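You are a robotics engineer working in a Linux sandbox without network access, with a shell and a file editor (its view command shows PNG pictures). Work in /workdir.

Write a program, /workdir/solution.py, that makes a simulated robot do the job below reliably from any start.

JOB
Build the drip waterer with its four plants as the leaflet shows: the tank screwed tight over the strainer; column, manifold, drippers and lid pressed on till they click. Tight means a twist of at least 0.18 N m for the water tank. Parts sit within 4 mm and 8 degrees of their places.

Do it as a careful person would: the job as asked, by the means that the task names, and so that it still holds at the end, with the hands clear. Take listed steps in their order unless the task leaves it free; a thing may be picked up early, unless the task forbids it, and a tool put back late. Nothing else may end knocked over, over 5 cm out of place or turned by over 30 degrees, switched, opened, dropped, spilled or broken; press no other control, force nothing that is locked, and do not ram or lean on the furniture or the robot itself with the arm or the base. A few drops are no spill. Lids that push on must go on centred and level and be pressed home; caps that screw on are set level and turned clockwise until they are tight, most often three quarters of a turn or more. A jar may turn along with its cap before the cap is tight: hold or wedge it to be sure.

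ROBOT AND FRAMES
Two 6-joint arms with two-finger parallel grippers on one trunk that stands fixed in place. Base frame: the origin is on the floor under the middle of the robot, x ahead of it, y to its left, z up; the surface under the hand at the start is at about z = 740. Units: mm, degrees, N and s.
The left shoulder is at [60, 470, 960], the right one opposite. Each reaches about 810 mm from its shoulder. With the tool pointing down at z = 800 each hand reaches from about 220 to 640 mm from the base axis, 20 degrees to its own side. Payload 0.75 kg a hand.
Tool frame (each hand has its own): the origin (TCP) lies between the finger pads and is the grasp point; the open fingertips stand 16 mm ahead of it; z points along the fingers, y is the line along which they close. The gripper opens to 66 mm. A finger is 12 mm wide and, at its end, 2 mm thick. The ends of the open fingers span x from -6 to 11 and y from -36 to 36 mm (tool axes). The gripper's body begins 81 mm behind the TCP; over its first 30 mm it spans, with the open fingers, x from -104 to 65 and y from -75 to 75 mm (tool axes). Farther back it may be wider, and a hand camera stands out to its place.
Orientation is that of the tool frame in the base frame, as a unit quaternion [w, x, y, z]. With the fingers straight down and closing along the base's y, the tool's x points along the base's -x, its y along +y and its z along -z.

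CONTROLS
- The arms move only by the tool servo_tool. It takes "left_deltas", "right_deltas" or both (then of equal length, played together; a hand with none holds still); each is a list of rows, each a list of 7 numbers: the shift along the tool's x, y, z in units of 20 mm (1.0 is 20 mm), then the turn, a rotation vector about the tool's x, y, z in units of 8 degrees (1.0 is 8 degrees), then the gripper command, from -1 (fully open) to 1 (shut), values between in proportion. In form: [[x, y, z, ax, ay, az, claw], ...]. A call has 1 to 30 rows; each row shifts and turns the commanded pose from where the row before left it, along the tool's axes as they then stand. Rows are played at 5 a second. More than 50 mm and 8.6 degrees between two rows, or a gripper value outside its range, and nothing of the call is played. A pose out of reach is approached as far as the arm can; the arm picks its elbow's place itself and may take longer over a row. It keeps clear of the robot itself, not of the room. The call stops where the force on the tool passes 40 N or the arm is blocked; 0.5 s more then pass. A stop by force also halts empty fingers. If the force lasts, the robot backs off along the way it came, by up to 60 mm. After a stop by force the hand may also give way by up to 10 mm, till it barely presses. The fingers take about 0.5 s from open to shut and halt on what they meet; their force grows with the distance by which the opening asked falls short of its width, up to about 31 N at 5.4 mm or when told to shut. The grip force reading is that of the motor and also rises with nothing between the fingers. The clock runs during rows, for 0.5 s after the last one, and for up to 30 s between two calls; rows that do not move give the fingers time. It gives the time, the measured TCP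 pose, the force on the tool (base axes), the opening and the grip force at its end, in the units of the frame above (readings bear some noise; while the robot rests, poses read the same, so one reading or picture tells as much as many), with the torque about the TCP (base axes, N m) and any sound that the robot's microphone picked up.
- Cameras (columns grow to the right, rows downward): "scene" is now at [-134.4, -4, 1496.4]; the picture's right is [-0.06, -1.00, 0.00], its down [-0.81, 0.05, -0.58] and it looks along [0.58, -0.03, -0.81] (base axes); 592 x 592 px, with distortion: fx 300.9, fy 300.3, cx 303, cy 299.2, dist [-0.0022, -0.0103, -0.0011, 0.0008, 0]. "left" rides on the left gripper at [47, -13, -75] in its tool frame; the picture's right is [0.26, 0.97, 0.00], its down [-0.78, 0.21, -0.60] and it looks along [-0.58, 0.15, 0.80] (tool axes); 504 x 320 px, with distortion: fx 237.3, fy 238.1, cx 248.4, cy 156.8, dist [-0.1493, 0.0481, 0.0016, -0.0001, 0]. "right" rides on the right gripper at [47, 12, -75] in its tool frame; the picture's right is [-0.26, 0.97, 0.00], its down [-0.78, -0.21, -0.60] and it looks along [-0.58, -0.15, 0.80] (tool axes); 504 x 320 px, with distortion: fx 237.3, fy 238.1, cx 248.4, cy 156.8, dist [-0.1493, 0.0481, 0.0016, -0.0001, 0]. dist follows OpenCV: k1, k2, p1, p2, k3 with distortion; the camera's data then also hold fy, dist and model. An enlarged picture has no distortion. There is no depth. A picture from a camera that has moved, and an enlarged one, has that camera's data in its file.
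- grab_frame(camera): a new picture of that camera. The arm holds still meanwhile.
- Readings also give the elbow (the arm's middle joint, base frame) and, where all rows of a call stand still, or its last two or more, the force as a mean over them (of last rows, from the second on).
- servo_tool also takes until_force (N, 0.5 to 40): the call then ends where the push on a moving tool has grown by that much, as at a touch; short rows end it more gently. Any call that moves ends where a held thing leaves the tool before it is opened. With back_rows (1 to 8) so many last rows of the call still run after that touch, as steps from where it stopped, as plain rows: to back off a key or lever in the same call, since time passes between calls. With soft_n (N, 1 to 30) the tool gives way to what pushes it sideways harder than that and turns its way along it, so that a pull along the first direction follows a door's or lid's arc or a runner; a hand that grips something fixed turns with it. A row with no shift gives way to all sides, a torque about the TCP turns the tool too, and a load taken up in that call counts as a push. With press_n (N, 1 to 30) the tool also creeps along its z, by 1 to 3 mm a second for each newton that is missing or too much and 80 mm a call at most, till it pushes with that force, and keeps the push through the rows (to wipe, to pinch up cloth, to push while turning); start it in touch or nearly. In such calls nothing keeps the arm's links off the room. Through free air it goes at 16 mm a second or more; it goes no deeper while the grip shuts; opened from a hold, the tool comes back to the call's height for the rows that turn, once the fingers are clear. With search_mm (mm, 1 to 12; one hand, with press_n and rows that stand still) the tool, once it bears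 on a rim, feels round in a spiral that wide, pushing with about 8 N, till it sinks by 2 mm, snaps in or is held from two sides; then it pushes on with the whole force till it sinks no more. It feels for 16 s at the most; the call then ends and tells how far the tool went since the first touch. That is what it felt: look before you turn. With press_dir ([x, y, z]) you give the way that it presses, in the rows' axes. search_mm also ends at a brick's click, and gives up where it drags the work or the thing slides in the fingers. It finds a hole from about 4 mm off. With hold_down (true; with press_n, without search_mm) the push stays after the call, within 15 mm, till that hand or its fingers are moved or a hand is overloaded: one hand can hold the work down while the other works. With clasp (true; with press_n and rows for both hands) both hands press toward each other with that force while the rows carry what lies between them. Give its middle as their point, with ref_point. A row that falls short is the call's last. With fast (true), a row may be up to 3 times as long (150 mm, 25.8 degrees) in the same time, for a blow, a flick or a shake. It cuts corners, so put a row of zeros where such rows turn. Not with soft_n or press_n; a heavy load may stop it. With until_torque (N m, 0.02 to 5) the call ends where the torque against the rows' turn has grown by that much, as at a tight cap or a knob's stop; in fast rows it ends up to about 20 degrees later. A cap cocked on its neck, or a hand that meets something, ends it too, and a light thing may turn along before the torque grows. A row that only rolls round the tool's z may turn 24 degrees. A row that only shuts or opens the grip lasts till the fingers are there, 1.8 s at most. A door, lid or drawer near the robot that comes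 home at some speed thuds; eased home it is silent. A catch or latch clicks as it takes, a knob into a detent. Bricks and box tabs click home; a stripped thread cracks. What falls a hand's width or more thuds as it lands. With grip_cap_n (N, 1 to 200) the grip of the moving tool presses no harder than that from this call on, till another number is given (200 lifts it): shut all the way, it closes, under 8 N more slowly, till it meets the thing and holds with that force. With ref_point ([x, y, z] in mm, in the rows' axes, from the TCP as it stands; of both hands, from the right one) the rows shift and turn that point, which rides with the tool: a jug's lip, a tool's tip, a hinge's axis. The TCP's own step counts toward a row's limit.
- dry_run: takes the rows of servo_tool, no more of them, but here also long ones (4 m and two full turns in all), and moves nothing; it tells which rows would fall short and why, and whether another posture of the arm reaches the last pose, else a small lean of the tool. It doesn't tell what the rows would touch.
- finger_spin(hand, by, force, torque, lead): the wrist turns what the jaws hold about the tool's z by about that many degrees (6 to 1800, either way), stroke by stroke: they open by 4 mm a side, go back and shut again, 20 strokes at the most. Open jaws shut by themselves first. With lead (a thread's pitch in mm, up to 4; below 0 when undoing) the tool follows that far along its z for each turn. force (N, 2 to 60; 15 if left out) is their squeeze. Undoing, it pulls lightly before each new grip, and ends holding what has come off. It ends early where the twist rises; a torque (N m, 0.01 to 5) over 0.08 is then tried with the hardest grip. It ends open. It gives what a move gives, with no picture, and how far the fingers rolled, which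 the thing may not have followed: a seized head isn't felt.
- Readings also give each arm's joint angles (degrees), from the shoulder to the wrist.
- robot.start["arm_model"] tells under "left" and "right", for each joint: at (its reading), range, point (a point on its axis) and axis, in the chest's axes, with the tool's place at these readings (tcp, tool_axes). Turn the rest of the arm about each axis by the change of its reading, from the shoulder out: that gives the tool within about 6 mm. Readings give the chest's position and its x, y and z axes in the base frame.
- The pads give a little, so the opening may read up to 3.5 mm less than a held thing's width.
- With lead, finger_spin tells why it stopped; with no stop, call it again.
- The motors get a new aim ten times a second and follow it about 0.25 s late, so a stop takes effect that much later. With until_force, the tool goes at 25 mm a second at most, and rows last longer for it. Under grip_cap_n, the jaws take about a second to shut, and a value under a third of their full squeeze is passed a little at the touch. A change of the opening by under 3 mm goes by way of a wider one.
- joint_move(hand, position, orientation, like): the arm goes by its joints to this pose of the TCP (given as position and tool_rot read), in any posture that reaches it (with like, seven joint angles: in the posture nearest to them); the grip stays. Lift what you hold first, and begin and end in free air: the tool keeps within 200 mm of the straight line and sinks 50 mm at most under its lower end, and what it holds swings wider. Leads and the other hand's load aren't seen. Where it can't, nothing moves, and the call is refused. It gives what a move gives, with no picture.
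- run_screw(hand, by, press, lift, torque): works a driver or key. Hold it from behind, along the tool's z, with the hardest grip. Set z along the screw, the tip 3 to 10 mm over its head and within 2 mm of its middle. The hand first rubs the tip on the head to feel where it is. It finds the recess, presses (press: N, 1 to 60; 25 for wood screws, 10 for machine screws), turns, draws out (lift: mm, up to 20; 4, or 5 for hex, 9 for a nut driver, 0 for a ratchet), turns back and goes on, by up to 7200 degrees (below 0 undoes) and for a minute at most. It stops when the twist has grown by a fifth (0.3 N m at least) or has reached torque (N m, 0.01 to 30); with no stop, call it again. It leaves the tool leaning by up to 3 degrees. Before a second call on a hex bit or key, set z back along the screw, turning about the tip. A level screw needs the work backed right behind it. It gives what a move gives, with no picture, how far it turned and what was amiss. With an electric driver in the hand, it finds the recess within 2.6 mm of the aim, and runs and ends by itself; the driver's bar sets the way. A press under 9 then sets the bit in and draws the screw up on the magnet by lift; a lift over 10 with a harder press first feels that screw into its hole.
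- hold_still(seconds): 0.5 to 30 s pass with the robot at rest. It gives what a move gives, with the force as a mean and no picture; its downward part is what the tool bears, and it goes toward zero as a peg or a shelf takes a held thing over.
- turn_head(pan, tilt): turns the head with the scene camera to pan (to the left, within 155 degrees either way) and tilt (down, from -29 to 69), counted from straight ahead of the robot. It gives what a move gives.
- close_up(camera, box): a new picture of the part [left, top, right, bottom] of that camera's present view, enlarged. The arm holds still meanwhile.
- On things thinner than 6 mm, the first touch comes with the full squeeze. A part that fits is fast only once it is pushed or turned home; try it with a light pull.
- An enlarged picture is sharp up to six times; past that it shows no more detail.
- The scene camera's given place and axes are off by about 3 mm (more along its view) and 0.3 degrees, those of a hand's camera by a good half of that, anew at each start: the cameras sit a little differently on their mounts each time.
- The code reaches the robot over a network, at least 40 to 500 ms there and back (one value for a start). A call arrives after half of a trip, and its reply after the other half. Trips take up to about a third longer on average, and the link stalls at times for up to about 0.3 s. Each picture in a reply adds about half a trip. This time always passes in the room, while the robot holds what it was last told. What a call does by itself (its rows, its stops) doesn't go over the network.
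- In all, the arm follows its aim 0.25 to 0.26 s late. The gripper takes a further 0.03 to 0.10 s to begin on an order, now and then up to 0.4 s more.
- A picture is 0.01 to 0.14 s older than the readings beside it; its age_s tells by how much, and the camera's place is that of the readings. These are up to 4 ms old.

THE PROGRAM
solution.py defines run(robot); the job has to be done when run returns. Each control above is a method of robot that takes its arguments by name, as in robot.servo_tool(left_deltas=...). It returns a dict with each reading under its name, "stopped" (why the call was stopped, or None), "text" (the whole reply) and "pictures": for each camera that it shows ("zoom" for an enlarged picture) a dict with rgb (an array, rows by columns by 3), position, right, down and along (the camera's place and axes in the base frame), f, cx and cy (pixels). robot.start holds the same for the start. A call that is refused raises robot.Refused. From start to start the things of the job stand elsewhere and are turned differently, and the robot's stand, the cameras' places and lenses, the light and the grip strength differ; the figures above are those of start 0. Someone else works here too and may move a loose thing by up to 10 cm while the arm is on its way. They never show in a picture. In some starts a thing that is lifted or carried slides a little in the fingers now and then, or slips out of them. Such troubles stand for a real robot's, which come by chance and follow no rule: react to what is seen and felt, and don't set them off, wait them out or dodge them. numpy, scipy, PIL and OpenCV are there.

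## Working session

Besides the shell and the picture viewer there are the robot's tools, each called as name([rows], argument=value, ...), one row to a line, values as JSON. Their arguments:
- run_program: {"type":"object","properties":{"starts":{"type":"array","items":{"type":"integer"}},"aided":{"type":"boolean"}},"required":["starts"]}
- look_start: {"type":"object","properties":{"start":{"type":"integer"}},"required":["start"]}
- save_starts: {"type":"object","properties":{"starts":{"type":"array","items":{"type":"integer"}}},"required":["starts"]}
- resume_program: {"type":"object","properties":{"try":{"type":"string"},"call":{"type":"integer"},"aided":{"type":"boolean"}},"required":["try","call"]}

Start 0 reads:
time: 0.0
left_position: [272.1, 101.1, 1070.1]
left_tool_rot: [-0.003, 0.001, 1.0, 0.004]
left_force: [0.1, 0.5, 0.3]
left_torque: [0.05, 0.01, -0.01]
left_finger_gap: 66.1
left_grasp_force: 0.1
left_joint angles: [60.1, 13.8, 0.0, 69.9, 0.1, 96.9, 60.0]
left_elbow: [125.0, 358.1, 1237.0]
right_position: [367.2, -249.8, 1022.0]
right_tool_rot: [-0.004, 0.0, 1.0, -0.003]
right_force: [0.5, 0.0, -0.1]
right_torque: [0.0, -0.05, 0.03]
right_finger_gap: 66.1
right_grasp_force: 0.2
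right_joint angles: [35.7, 4.3, 0.0, 92.1, 0.0, 84.2, 35.6]
right_elbow: [126.0, -422.2, 1255.0]
chest position: [-0.1, 0.0, 960.1]
chest axes: [[1.0, -0.0002, 0.0], [0.0002, 1.0, 0.0], [0.0, 0.0, 1.0]]
head pan, tilt: [-3.2, 54.4]
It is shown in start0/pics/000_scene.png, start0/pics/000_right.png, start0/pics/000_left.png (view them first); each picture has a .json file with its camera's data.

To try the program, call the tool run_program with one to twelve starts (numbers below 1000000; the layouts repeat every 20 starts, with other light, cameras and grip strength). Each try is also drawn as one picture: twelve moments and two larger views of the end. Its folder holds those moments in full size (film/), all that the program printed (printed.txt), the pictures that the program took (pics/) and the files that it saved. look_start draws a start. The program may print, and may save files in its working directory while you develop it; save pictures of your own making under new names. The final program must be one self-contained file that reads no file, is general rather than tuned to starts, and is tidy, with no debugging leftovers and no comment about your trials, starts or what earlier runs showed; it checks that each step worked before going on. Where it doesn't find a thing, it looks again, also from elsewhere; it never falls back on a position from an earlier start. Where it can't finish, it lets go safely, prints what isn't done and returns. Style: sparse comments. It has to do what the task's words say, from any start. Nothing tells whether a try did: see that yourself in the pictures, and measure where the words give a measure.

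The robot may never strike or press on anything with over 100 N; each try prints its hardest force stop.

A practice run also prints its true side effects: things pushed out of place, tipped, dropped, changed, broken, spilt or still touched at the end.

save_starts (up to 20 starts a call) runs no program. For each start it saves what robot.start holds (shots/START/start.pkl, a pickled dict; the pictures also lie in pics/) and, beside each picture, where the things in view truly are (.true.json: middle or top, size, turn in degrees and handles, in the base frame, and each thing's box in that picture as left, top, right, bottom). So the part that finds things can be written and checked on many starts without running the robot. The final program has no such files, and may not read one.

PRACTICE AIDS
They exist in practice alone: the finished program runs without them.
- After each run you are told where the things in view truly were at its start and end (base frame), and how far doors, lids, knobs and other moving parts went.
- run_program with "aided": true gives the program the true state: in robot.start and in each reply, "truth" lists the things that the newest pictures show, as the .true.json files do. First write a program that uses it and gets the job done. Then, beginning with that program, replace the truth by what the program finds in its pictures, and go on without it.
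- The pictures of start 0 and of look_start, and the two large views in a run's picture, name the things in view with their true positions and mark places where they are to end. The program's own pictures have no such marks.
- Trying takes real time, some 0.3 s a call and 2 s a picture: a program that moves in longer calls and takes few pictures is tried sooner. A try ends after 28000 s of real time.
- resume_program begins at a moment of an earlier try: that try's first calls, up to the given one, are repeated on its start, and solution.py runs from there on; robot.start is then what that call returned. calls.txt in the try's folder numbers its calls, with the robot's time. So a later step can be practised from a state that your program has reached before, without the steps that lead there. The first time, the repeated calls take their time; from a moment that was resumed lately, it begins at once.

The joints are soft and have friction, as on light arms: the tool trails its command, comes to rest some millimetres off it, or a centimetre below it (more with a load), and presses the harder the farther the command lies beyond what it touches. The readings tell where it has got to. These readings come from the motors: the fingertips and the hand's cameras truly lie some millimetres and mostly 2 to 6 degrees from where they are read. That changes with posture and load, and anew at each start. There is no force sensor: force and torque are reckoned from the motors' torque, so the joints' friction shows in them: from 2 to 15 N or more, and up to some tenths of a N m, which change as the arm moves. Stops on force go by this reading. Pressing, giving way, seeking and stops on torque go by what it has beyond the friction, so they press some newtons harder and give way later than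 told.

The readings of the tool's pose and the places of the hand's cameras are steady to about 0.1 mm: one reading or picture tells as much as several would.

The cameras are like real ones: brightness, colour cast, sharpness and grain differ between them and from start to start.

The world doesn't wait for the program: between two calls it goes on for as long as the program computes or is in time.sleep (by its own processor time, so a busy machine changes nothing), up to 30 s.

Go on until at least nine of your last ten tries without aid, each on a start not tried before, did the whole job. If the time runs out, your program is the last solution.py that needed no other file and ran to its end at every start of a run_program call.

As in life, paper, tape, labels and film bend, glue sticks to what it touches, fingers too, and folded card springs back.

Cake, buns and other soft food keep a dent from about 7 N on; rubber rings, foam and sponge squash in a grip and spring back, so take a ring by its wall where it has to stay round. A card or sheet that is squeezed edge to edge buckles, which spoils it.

```bash
cd /workdir; ls -laR . | head -50; cat start0/pics/*.json; nproc; free -g; python3 -V
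```

```text
.:
total 16
drwxr-xr-x  4 agent agent 4096 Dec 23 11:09 .
drwxr-xr-x 22 root  root  4096 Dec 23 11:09 ..
drwxr-xr-x  2 agent agent 4096 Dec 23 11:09 pics
drwxr-xr-x  3 agent agent 4096 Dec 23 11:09 start0

./pics:
total 8
drwxr-xr-x 2 agent agent 4096 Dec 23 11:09 .
drwxr-xr-x 4 agent agent 4096 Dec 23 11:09 ..

./start0:
total 12
drwxr-xr-x 3 agent agent 4096 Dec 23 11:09 .
drwxr-xr-x 4 agent agent 4096 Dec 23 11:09 ..
drwxr-xr-x 2 agent agent 4096 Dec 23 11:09 pics

./start0/pics:
total 928
drwxr-xr-x 2 agent agent   4096 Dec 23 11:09 .
drwxr-xr-x 3 agent agent   4096 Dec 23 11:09 ..
-rw-r--r-- 1 agent agent    272 Jan  1  1970 000_left.json
-rw-r--r-- 1 agent agent 239293 Jan  1  1970 000_left.png
-rw-r--r-- 1 agent agent    277 Jan  1  1970 000_right.json
-rw-r--r-- 1 agent agent 244588 Jan  1  1970 000_right.png
-rw-r--r-- 1 agent agent    275 Jan  1  1970 000_scene.json
-rw-r--r-- 1 agent agent 438341 Jan  1  1970 000_scene.png
{"position": [225.3, 87.8, 1146.2], "right": [-0.255, 0.9668, 0.0122], "down": [0.7792, 0.198, 0.5946], "along": [0.5725, 0.1612, -0.8039], "f": 237.3, "cx": 248.4, "cy": 156.8, "fy": 238.1, "dist": [-0.1493, 0.0481, 0.0016, -0.0001, 0], "model": "radial", "age_s": 0.023}{"position": [320.1, -236.5, 1098.0], "right": [0.2555, 0.9668, -0.0059], "down": [0.7795, -0.2024, 0.5928], "along": [0.5719, -0.156, -0.8053], "f": 237.3, "cx": 248.4, "cy": 156.8, "fy": 238.1, "dist": [-0.1493, 0.0481, 0.0016, -0.0001, 0], "model": "radial", "age_s": 0.051}{"position": [-134.4, -4.0, 1496.4], "right": [-0.0556, -0.9985, 0.0], "down": [-0.8117, 0.0452, -0.5823], "along": [0.5814, -0.0324, -0.813], "f": 300.9, "cx": 303.0, "cy": 299.2, "fy": 300.3, "dist": [-0.0022, -0.0103, -0.0011, 0.0008, 0], "model": "radial", "age_s": 0.04}2
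               total        used        free      shared  buff/cache   available
Mem:               3           0           3           0           0           3
Swap:              0           0           0
Python 3.13.15
```

View /workdir/start0/pics/000_scene.png

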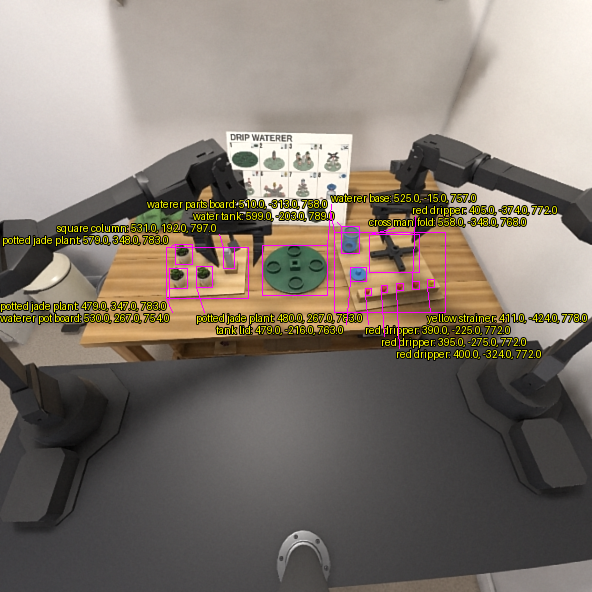

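View /workdir/start0/pics/000_right.png

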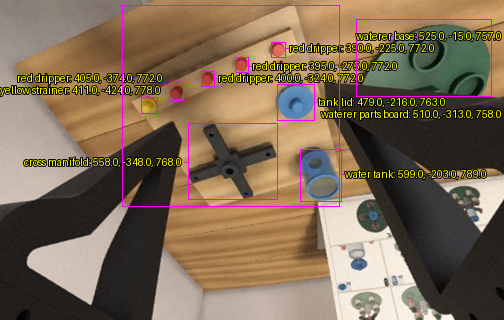

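View /workdir/start0/pics/000_left.png

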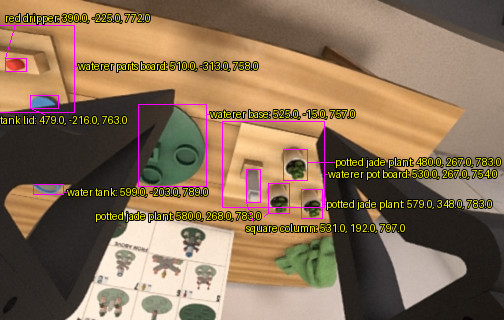

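save_starts(starts=[0,1,2,3,4,5,6,7,8,9,10,11,12,13,14,15,16,17,18,19])

```text
shots/0: start.pkl, pics/000_scene.true.json, pics/000_right.true.json, pics/000_left.true.json
shots/1: start.pkl, pics/000_scene.true.json, pics/000_right.true.json, pics/000_left.true.json
shots/2: start.pkl, pics/000_scene.true.json, pics/000_right.true.json, pics/000_left.true.json
shots/3: start.pkl, pics/000_scene.true.json, pics/000_right.true.json, pics/000_left.true.json
shots/4: start.pkl, pics/000_scene.true.json, pics/000_right.true.json, pics/000_left.true.json
shots/5: start.pkl, pics/000_scene.true.json, pics/000_right.true.json, pics/000_left.true.json
shots/6: start.pkl, pics/000_scene.true.json, pics/000_right.true.json, pics/000_left.true.json
shots/7: start.pkl, pics/000_scene.true.json, pics/000_right.true.json, pics/000_left.true.json
shots/8: start.pkl, pics/000_scene.true.json, pics/000_right.true.json, pics/000_left.true.json
shots/9: start.pkl, pics/000_scene.true.json, pics/000_right.true.json, pics/000_left.true.json
shots/10: start.pkl, pics/000_scene.true.json, pics/000_right.true.json, pics/000_left.true.json
shots/11: start.pkl, pics/000_scene.true.json, pics/000_right.true.json, pics/000_left.true.json
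shots/12: start.pkl, pics/000_scene.true.json, pics/000_right.true.json, pics/000_left.true.json
shots/13: start.pkl, pics/000_scene.true.json, pics/000_right.true.json, pics/000_left.true.json
shots/14: start.pkl, pics/000_scene.true.json, pics/000_right.true.json, pics/000_left.true.json
shots/15: start.pkl, pics/000_scene.true.json, pics/000_right.true.json, pics/000_left.true.json
shots/16: start.pkl, pics/000_scene.true.json, pics/000_right.true.json, pics/000_left.true.json
shots/17: start.pkl, pics/000_scene.true.json, pics/000_right.true.json, pics/000_left.true.json
shots/18: start.pkl, pics/000_scene.true.json, pics/000_right.true.json, pics/000_left.true.json
shots/19: start.pkl, pics/000_scene.true.json, pics/000_right.true.json, pics/000_left.true.json
```

```bash
cd /workdir; ls shots/0 shots/0/pics; cat shots/0/pics/000_scene.true.json; echo; python3 -c "
import pickle
d=pickle.load(open('shots/0/start.pkl','rb'))
for k,v in d.items():
    if k=='pictures':
        for c,p in v.items(): print(c,{a:(b if a!='rgb' else b.shape) for a,b in p.items()})
    else: print(k,v)
"; pip list 2>/dev/null
```

```text
shots/0:
pics
start.pkl

shots/0/pics:
000_left.json
000_left.png
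000_left.true.json
000_right.json
000_right.png
000_right.true.json
000_scene.json
000_scene.png
000_scene.true.json
{"time_s": 0.0, "things": [{"name": "potted jade plant", "centre": [479.0, 347.0, 783.0], "size": [46.0, 46.0, 68.0], "yaw": -89.0, "tilt": 0, "foot_top_z": [749.0, 817.0], "box": [169, 268, 187, 288]}, {"name": "potted jade plant", "centre": [480.0, 267.0, 783.0], "size": [46.0, 46.0, 68.0], "yaw": -89.0, "tilt": 0, "foot_top_z": [749.0, 817.0], "box": [196, 266, 212, 287]}, {"name": "potted jade plant", "centre": [579.0, 348.0, 783.0], "size": [46.0, 46.0, 68.0], "yaw": -89.0, "tilt": 0, "foot_top_z": [749.0, 817.0], "box": [175, 244, 192, 264]}, {"name": "potted jade plant", "centre": [580.0, 268.0, 783.0], "size": [46.0, 46.0, 68.0], "yaw": -89.0, "tilt": 0, "foot_top_z": [749.0, 817.0]}, {"name": "yellow strainer", "centre": [411.0, -424.0, 778.0], "size": [21.0, 21.0, 37.0], "yaw": -84.0, "tilt": 0, "foot_top_z": [760.0, 796.0], "box": [427, 279, 434, 287]}, {"name": "square column", "centre": [531.0, 192.0, 797.0], "size": [22.0, 22.0, 92.0], "yaw": -89.0, "tilt": 0, "foot_top_z": [751.0, 843.0], "box": [223, 247, 234, 268]}, {"name": "cross manifold", "centre": [558.0, -348.0, 768.0], "size": [164.0, 164.0, 38.0], "yaw": -84.0, "tilt": 0, "foot_top_z": [749.0, 787.0], "box": [369, 234, 419, 272]}, {"name": "red dripper", "centre": [390.0, -225.0, 772.0], "size": [16.0, 16.0, 42.0], "yaw": -84.0, "tilt": 0, "foot_top_z": [751.0, 793.0], "box": [365, 288, 371, 295]}, {"name": "red dripper", "centre": [395.0, -275.0, 772.0], "size": [16.0, 16.0, 42.0], "yaw": -84.0, "tilt": 0, "foot_top_z": [751.0, 793.0], "box": [381, 285, 387, 292]}, {"name": "red dripper", "centre": [400.0, -324.0, 772.0], "size": [16.0, 16.0, 42.0], "yaw": -84.0, "tilt": 0, "foot_top_z":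 [751.0, 793.0], "box": [396, 283, 403, 290]}, {"name": "red dripper", "centre": [405.0, -374.0, 772.0], "size": [16.0, 16.0, 42.0], "yaw": -84.0, "tilt": 0, "foot_top_z": [751.0, 793.0], "box": [412, 281, 419, 289]}, {"name": "water tank", "centre": [599.0, -203.0, 789.0], "size": [54.0, 54.0, 80.0], "yaw": -84.0, "tilt": 0, "foot_top_z": [749.0, 829.0], "box": [341, 226, 359, 253]}, {"name": "tank lid", "centre": [479.0, -216.0, 763.0], "size": [55.0, 55.0, 28.0], "yaw": -84.0, "tilt": 0, "foot_top_z": [749.0, 777.0], "box": [350, 267, 366, 281]}, {"name": "waterer parts board", "centre": [510.0, -313.0, 758.0], "size": [280.0, 300.0, 37.0], "yaw": -84.0, "tilt": 0, "foot_top_z": [740.0, 777.0], "box": [334, 232, 445, 312]}, {"name": "waterer base", "centre": [525.0, -15.0, 757.0], "size": [212.0, 212.0, 34.0], "yaw": -90.0, "tilt": 0, "foot_top_z": [740.0, 774.0], "box": [262, 245, 327, 295]}, {"name": "waterer pot board", "centre": [530.0, 267.0, 754.0], "size": [240.0, 200.0, 29.0], "yaw": -89.0, "tilt": 0, "foot_top_z": [740.0, 769.0], "box": [166, 247, 248, 298]}]}
stopped None
text time: 0.0
left_position: [272.1, 101.1, 1070.1]
left_tool_rot: [-0.003, 0.001, 1.0, 0.004]
left_force: [0.1, 0.5, 0.3]
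left_torque: [0.05, 0.01, -0.01]
left_finger_gap: 66.1
left_grasp_force: 0.1
left_joint angles: [60.1, 13.8, 0.0, 69.9, 0.1, 96.9, 60.0]
left_elbow: [125.0, 358.1, 1237.0]
right_position: [367.2, -249.8, 1022.0]
right_tool_rot: [-0.004, 0.0, 1.0, -0.003]
right_force: [0.5, 0.0, -0.1]
right_torque: [0.0, -0.05, 0.03]
right_finger_gap: 66.1
right_grasp_force: 0.2
right_joint angles: [35.7, 4.3, 0.0, 92.1, 0.0, 84.2, 35.6]
right_elbow: [126.0, -422.2, 1255.0]
chest position: [-0.1, 0.0, 960.1]
chest axes: [[1.0, -0.0002, 0.0], [0.0002, 1.0, 0.0], [0.0, 0.0, 1.0]]
head pan, tilt: [-3.2, 54.4]
time 0.0
left_position [272.1, 101.1, 1070.1]
left_tool_rot [-0.003, 0.001, 1.0, 0.004]
left_force [0.1, 0.5, 0.3]
left_torque [0.05, 0.01, -0.01]
left_finger_gap 66.1
left_grasp_force 0.1
left_joint angles [60.1, 13.8, 0.0, 69.9, 0.1, 96.9, 60.0]
left_elbow [125.0, 358.1, 1237.0]
right_position [367.2, -249.8, 1022.0]
right_tool_rot [-0.004, 0.0, 1.0, -0.003]
right_force [0.5, 0.0, -0.1]
right_torque [0.0, -0.05, 0.03]
right_finger_gap 66.1
right_grasp_force 0.2
right_joint angles [35.7, 4.3, 0.0, 92.1, 0.0, 84.2, 35.6]
right_elbow [126.0, -422.2, 1255.0]
chest position [-0.1, 0.0, 960.1]
chest axes [[1.0, -0.0002, 0.0], [0.0002, 1.0, 0.0], [0.0, 0.0, 1.0]]
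head pan, tilt [-3.2, 54.4]
scene {'position': array([-134.4,   -4. , 1496.4]), 'right': array([-0.0556, -0.9985,  0.    ]), 'down': array([-0.8117,  0.0452, -0.5823]), 'along': array([ 0.5814, -0.0324, -0.813 ]), 'f': 300.9, 'cx': 303.0, 'cy': 299.2, 'fy': 300.3, 'dist': array([-0.0022, -0.0103, -0.0011,  0.0008,  0.    ]), 'model': 'radial', 'age_s': 0.04, 'rgb': (592, 592, 3)}
right {'position': array([ 320.1, -236.5, 1098. ]), 'right': array([ 0.2555,  0.9668, -0.0059]), 'down': array([ 0.7795, -0.2024,  0.5928]), 'along': array([ 0.5719, -0.156 , -0.8053]), 'f': 237.3, 'cx': 248.4, 'cy': 156.8, 'fy': 238.1, 'dist': array([-1.493e-01,  4.810e-02,  1.600e-03, -1.000e-04,  0.000e+00]), 'model': 'radial', 'age_s': 0.051, 'rgb': (320, 504, 3)}
left {'position': array([ 225.3,   87.8, 1146.2]), 'right': array([-0.255 ,  0.9668,  0.0122]), 'down': array([0.7792, 0.198 , 0.5946]), 'along': array([ 0.5725,  0.1612, -0.8039]), 'f': 237.3, 'cx': 248.4, 'cy': 156.8, 'fy': 238.1, 'dist': array([-1.493e-01,  4.810e-02,  1.600e-03, -1.000e-04,  0.000e+00]), 'model': 'radial', 'age_s': 0.023, 'rgb': (320, 504, 3)}
arm_model {'left': {'at': [60.08, 13.82, 0.0, 69.92, 0.09, 96.94, 59.99], 'range': [[-175.0, 175.0], [-104.0, 70.0], [0.0, 0.0], [2.0, 178.0], [-175.0, 175.0], [-105.0, 126.0], [-175.0, 175.0]], 'point': [[60.0, 470.0, -48.1], [60.0, 470.0, 0.0], [60.0, 470.0, 0.0], [124.6, 357.8, 277.1], [223.8, 185.5, 298.9], [273.3, 99.3, 309.9], [272.6, 100.3, 205.1]], 'axis': [[0.0, 0.0, -1.0], [0.8667, 0.4988, 0.0], [0.0, 0.0, 0.0], [0.8667, 0.4988, 0.0], [-0.4959, 0.8615, -0.1092], [0.8668, 0.4987, -0.0015], [0.0072, -0.0094, 0.9999]], 'slides': [False, False, False, False, False, False, False], 'tcp': [272.0, 101.2, 110.1], 'tool_axes': [[-1.0, 0.0009, 0.0064], [0.001, 1.0, 0.0094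], [-0.0064, 0.0094, -0.9999]]}, 'right': {'at': [35.66, 4.28, 0.0, 92.06, -0.02, 84.25, 35.58], 'range': [[-175.0, 175.0], [-104.0, 70.0], [0.0, 0.0], [2.0, 178.0], [-175.0, 175.0], [-105.0, 126.0], [-175.0, 175.0]], 'point': [[60.0, -470.0, -48.0], [60.0, -470.0, 0.0], [60.0, -470.0, 0.0], [126.4, -422.3, 294.7], [287.9, -306.5, 272.7], [368.7, -248.5, 261.6], [367.9, -249.2, 156.9]], 'axis': [[0.0, 0.0, 1.0], [-0.583, 0.8125, 0.0], [0.0, 0.0, 0.0], [-0.583, 0.8125, 0.0], [0.8075, 0.5794, -0.1103], [-0.583, 0.8125, -0.0003], [-0.0081, -0.0061, -0.9999]], 'slides': [False, False, False, False, False, False, False], 'tcp': [367.2, -249.7, 61.9], 'tool_axes': [[-1.0, -0.0006, 0.0073], [-0.0007, 1.0, -0.0061], [-0.0073, -0.0061, -1.0]]}}
```

```bash
cd /workdir; mkdir -p v; python3 -c "
from PIL import Image
import pickle
for g in range(2):
  W=Image.new('RGB',(2*900,5*400))
  for i in range(10):
    d=pickle.load(open(f'shots/{g*10+i}/start.pkl','rb'))
    im=Image.fromarray(d['pictures']['scene']['rgb']).crop((70,130,520,330+0)).resize((900,400),Image.LANCZOS)
    W.paste(im,((i%2)*900,(i//2)*400))
  W.save(f'v/all{g}.png')
"
```

```text
(no output)
```

View /workdir/v/all0.png

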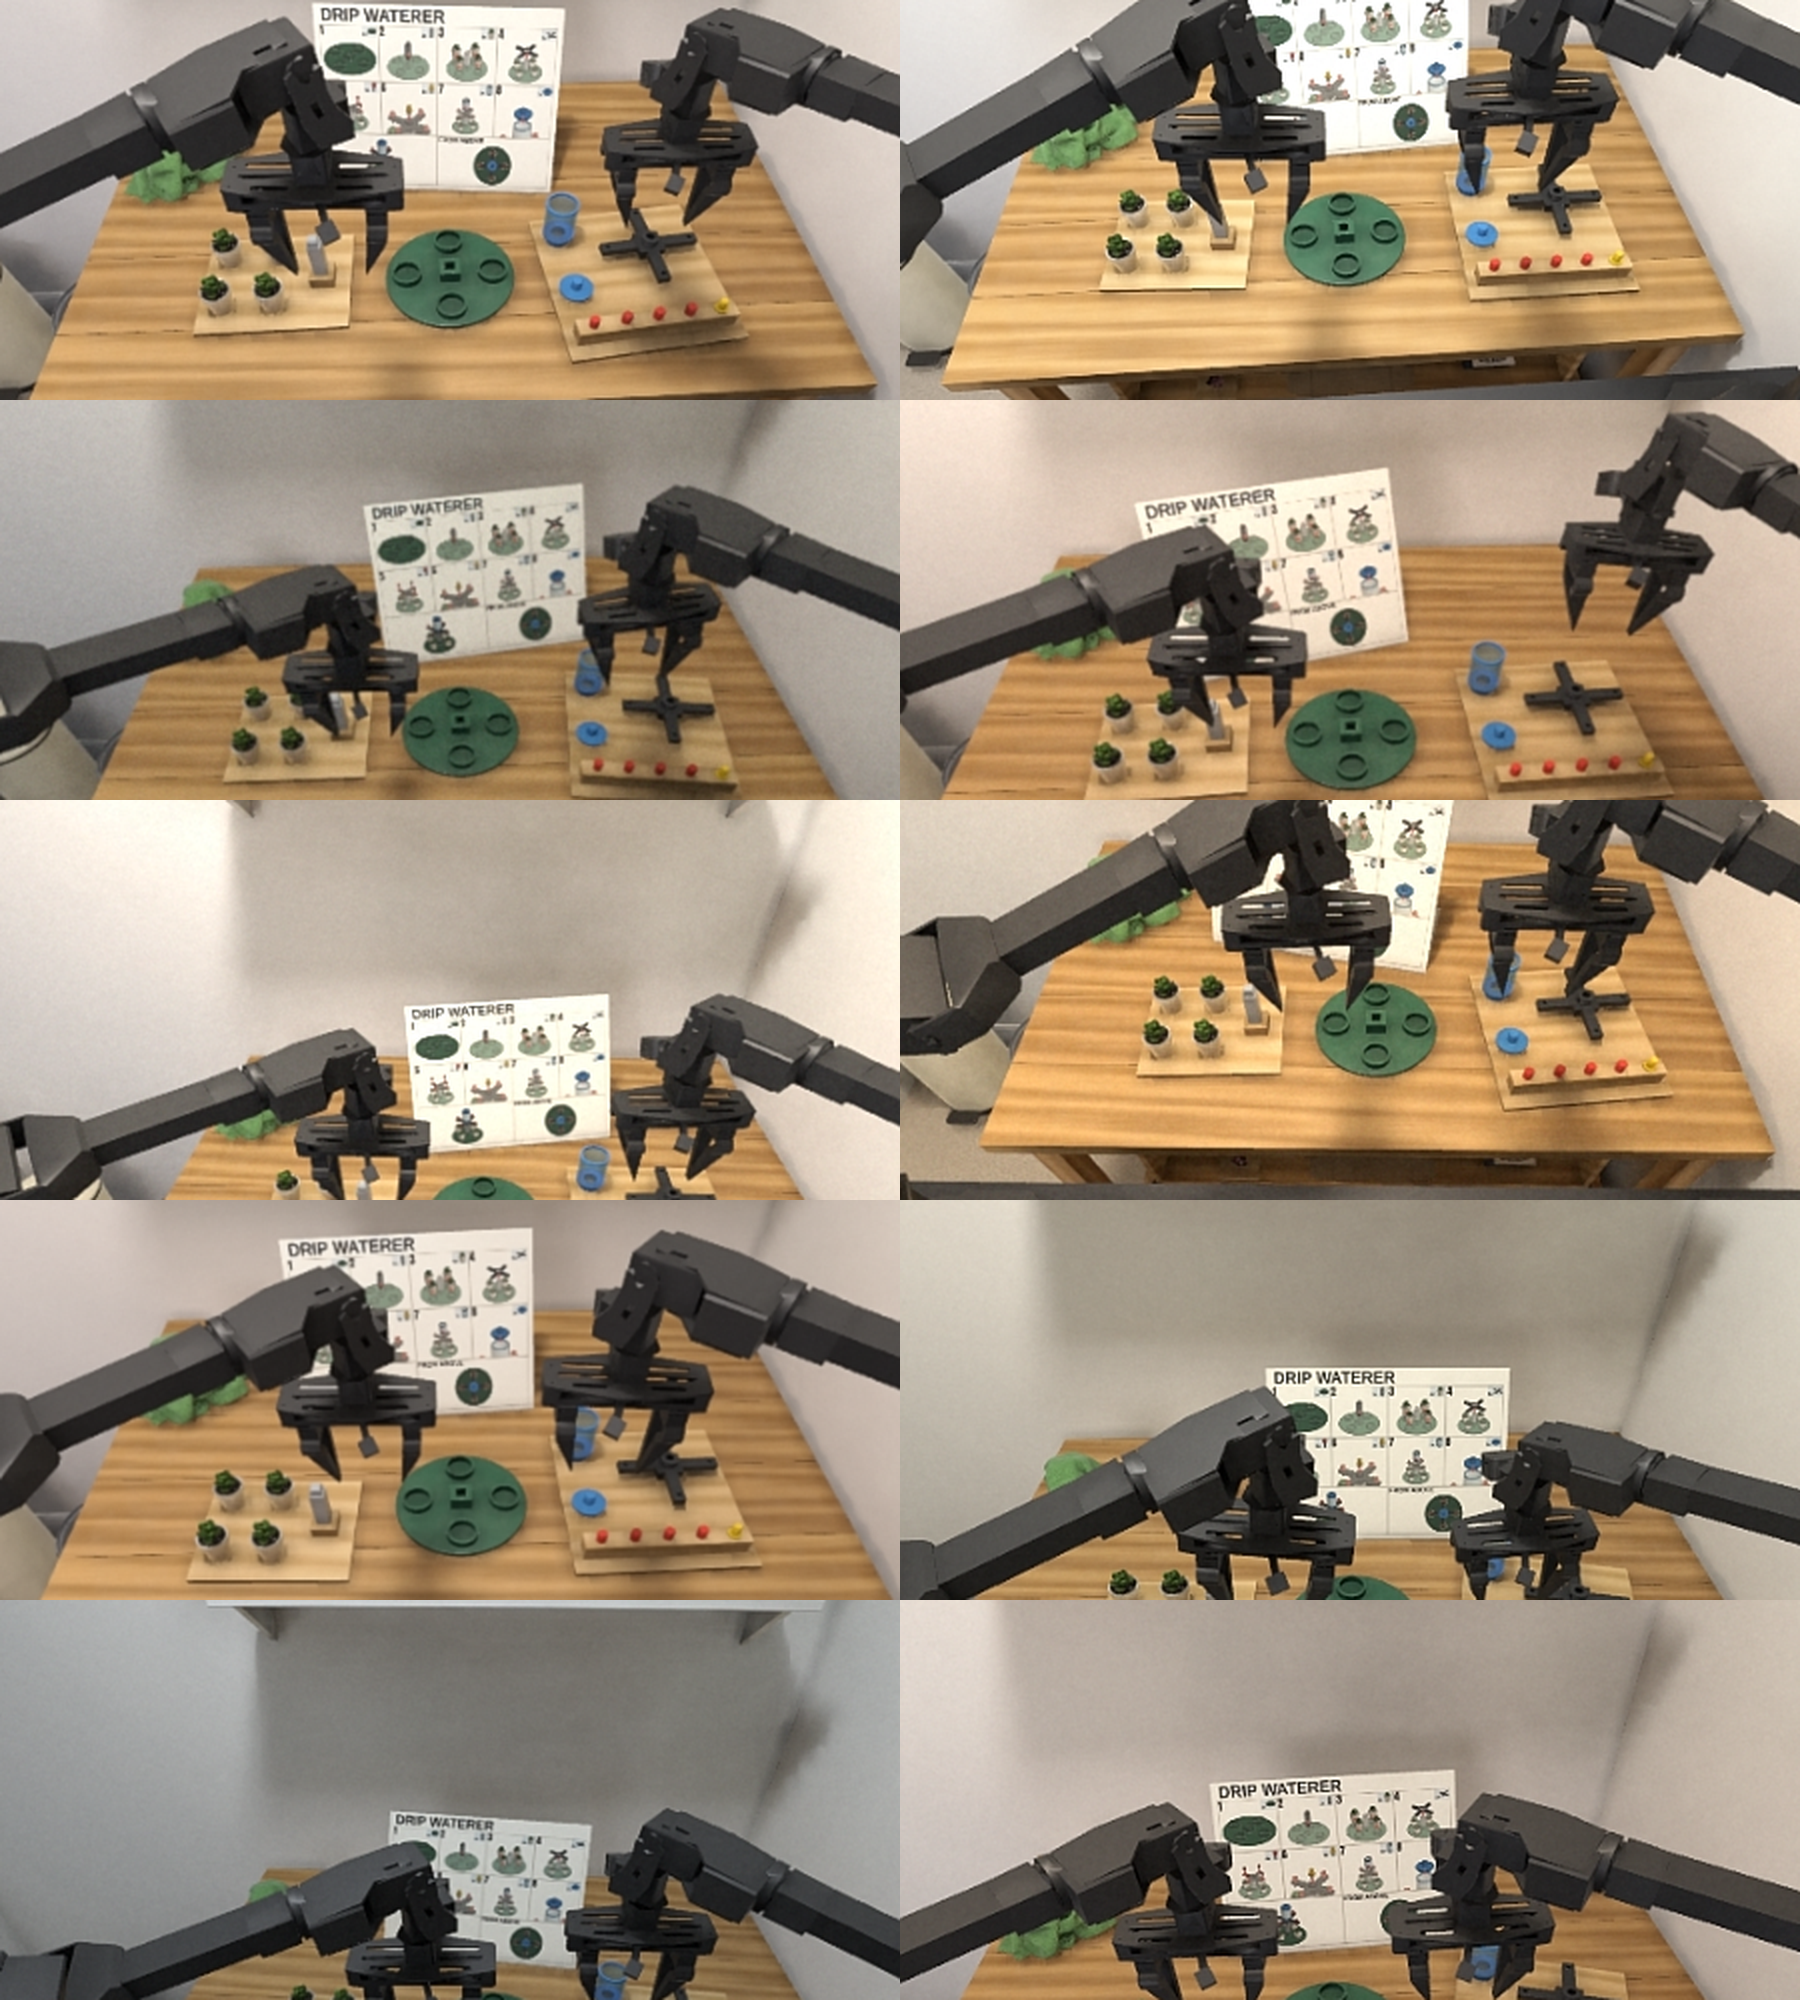

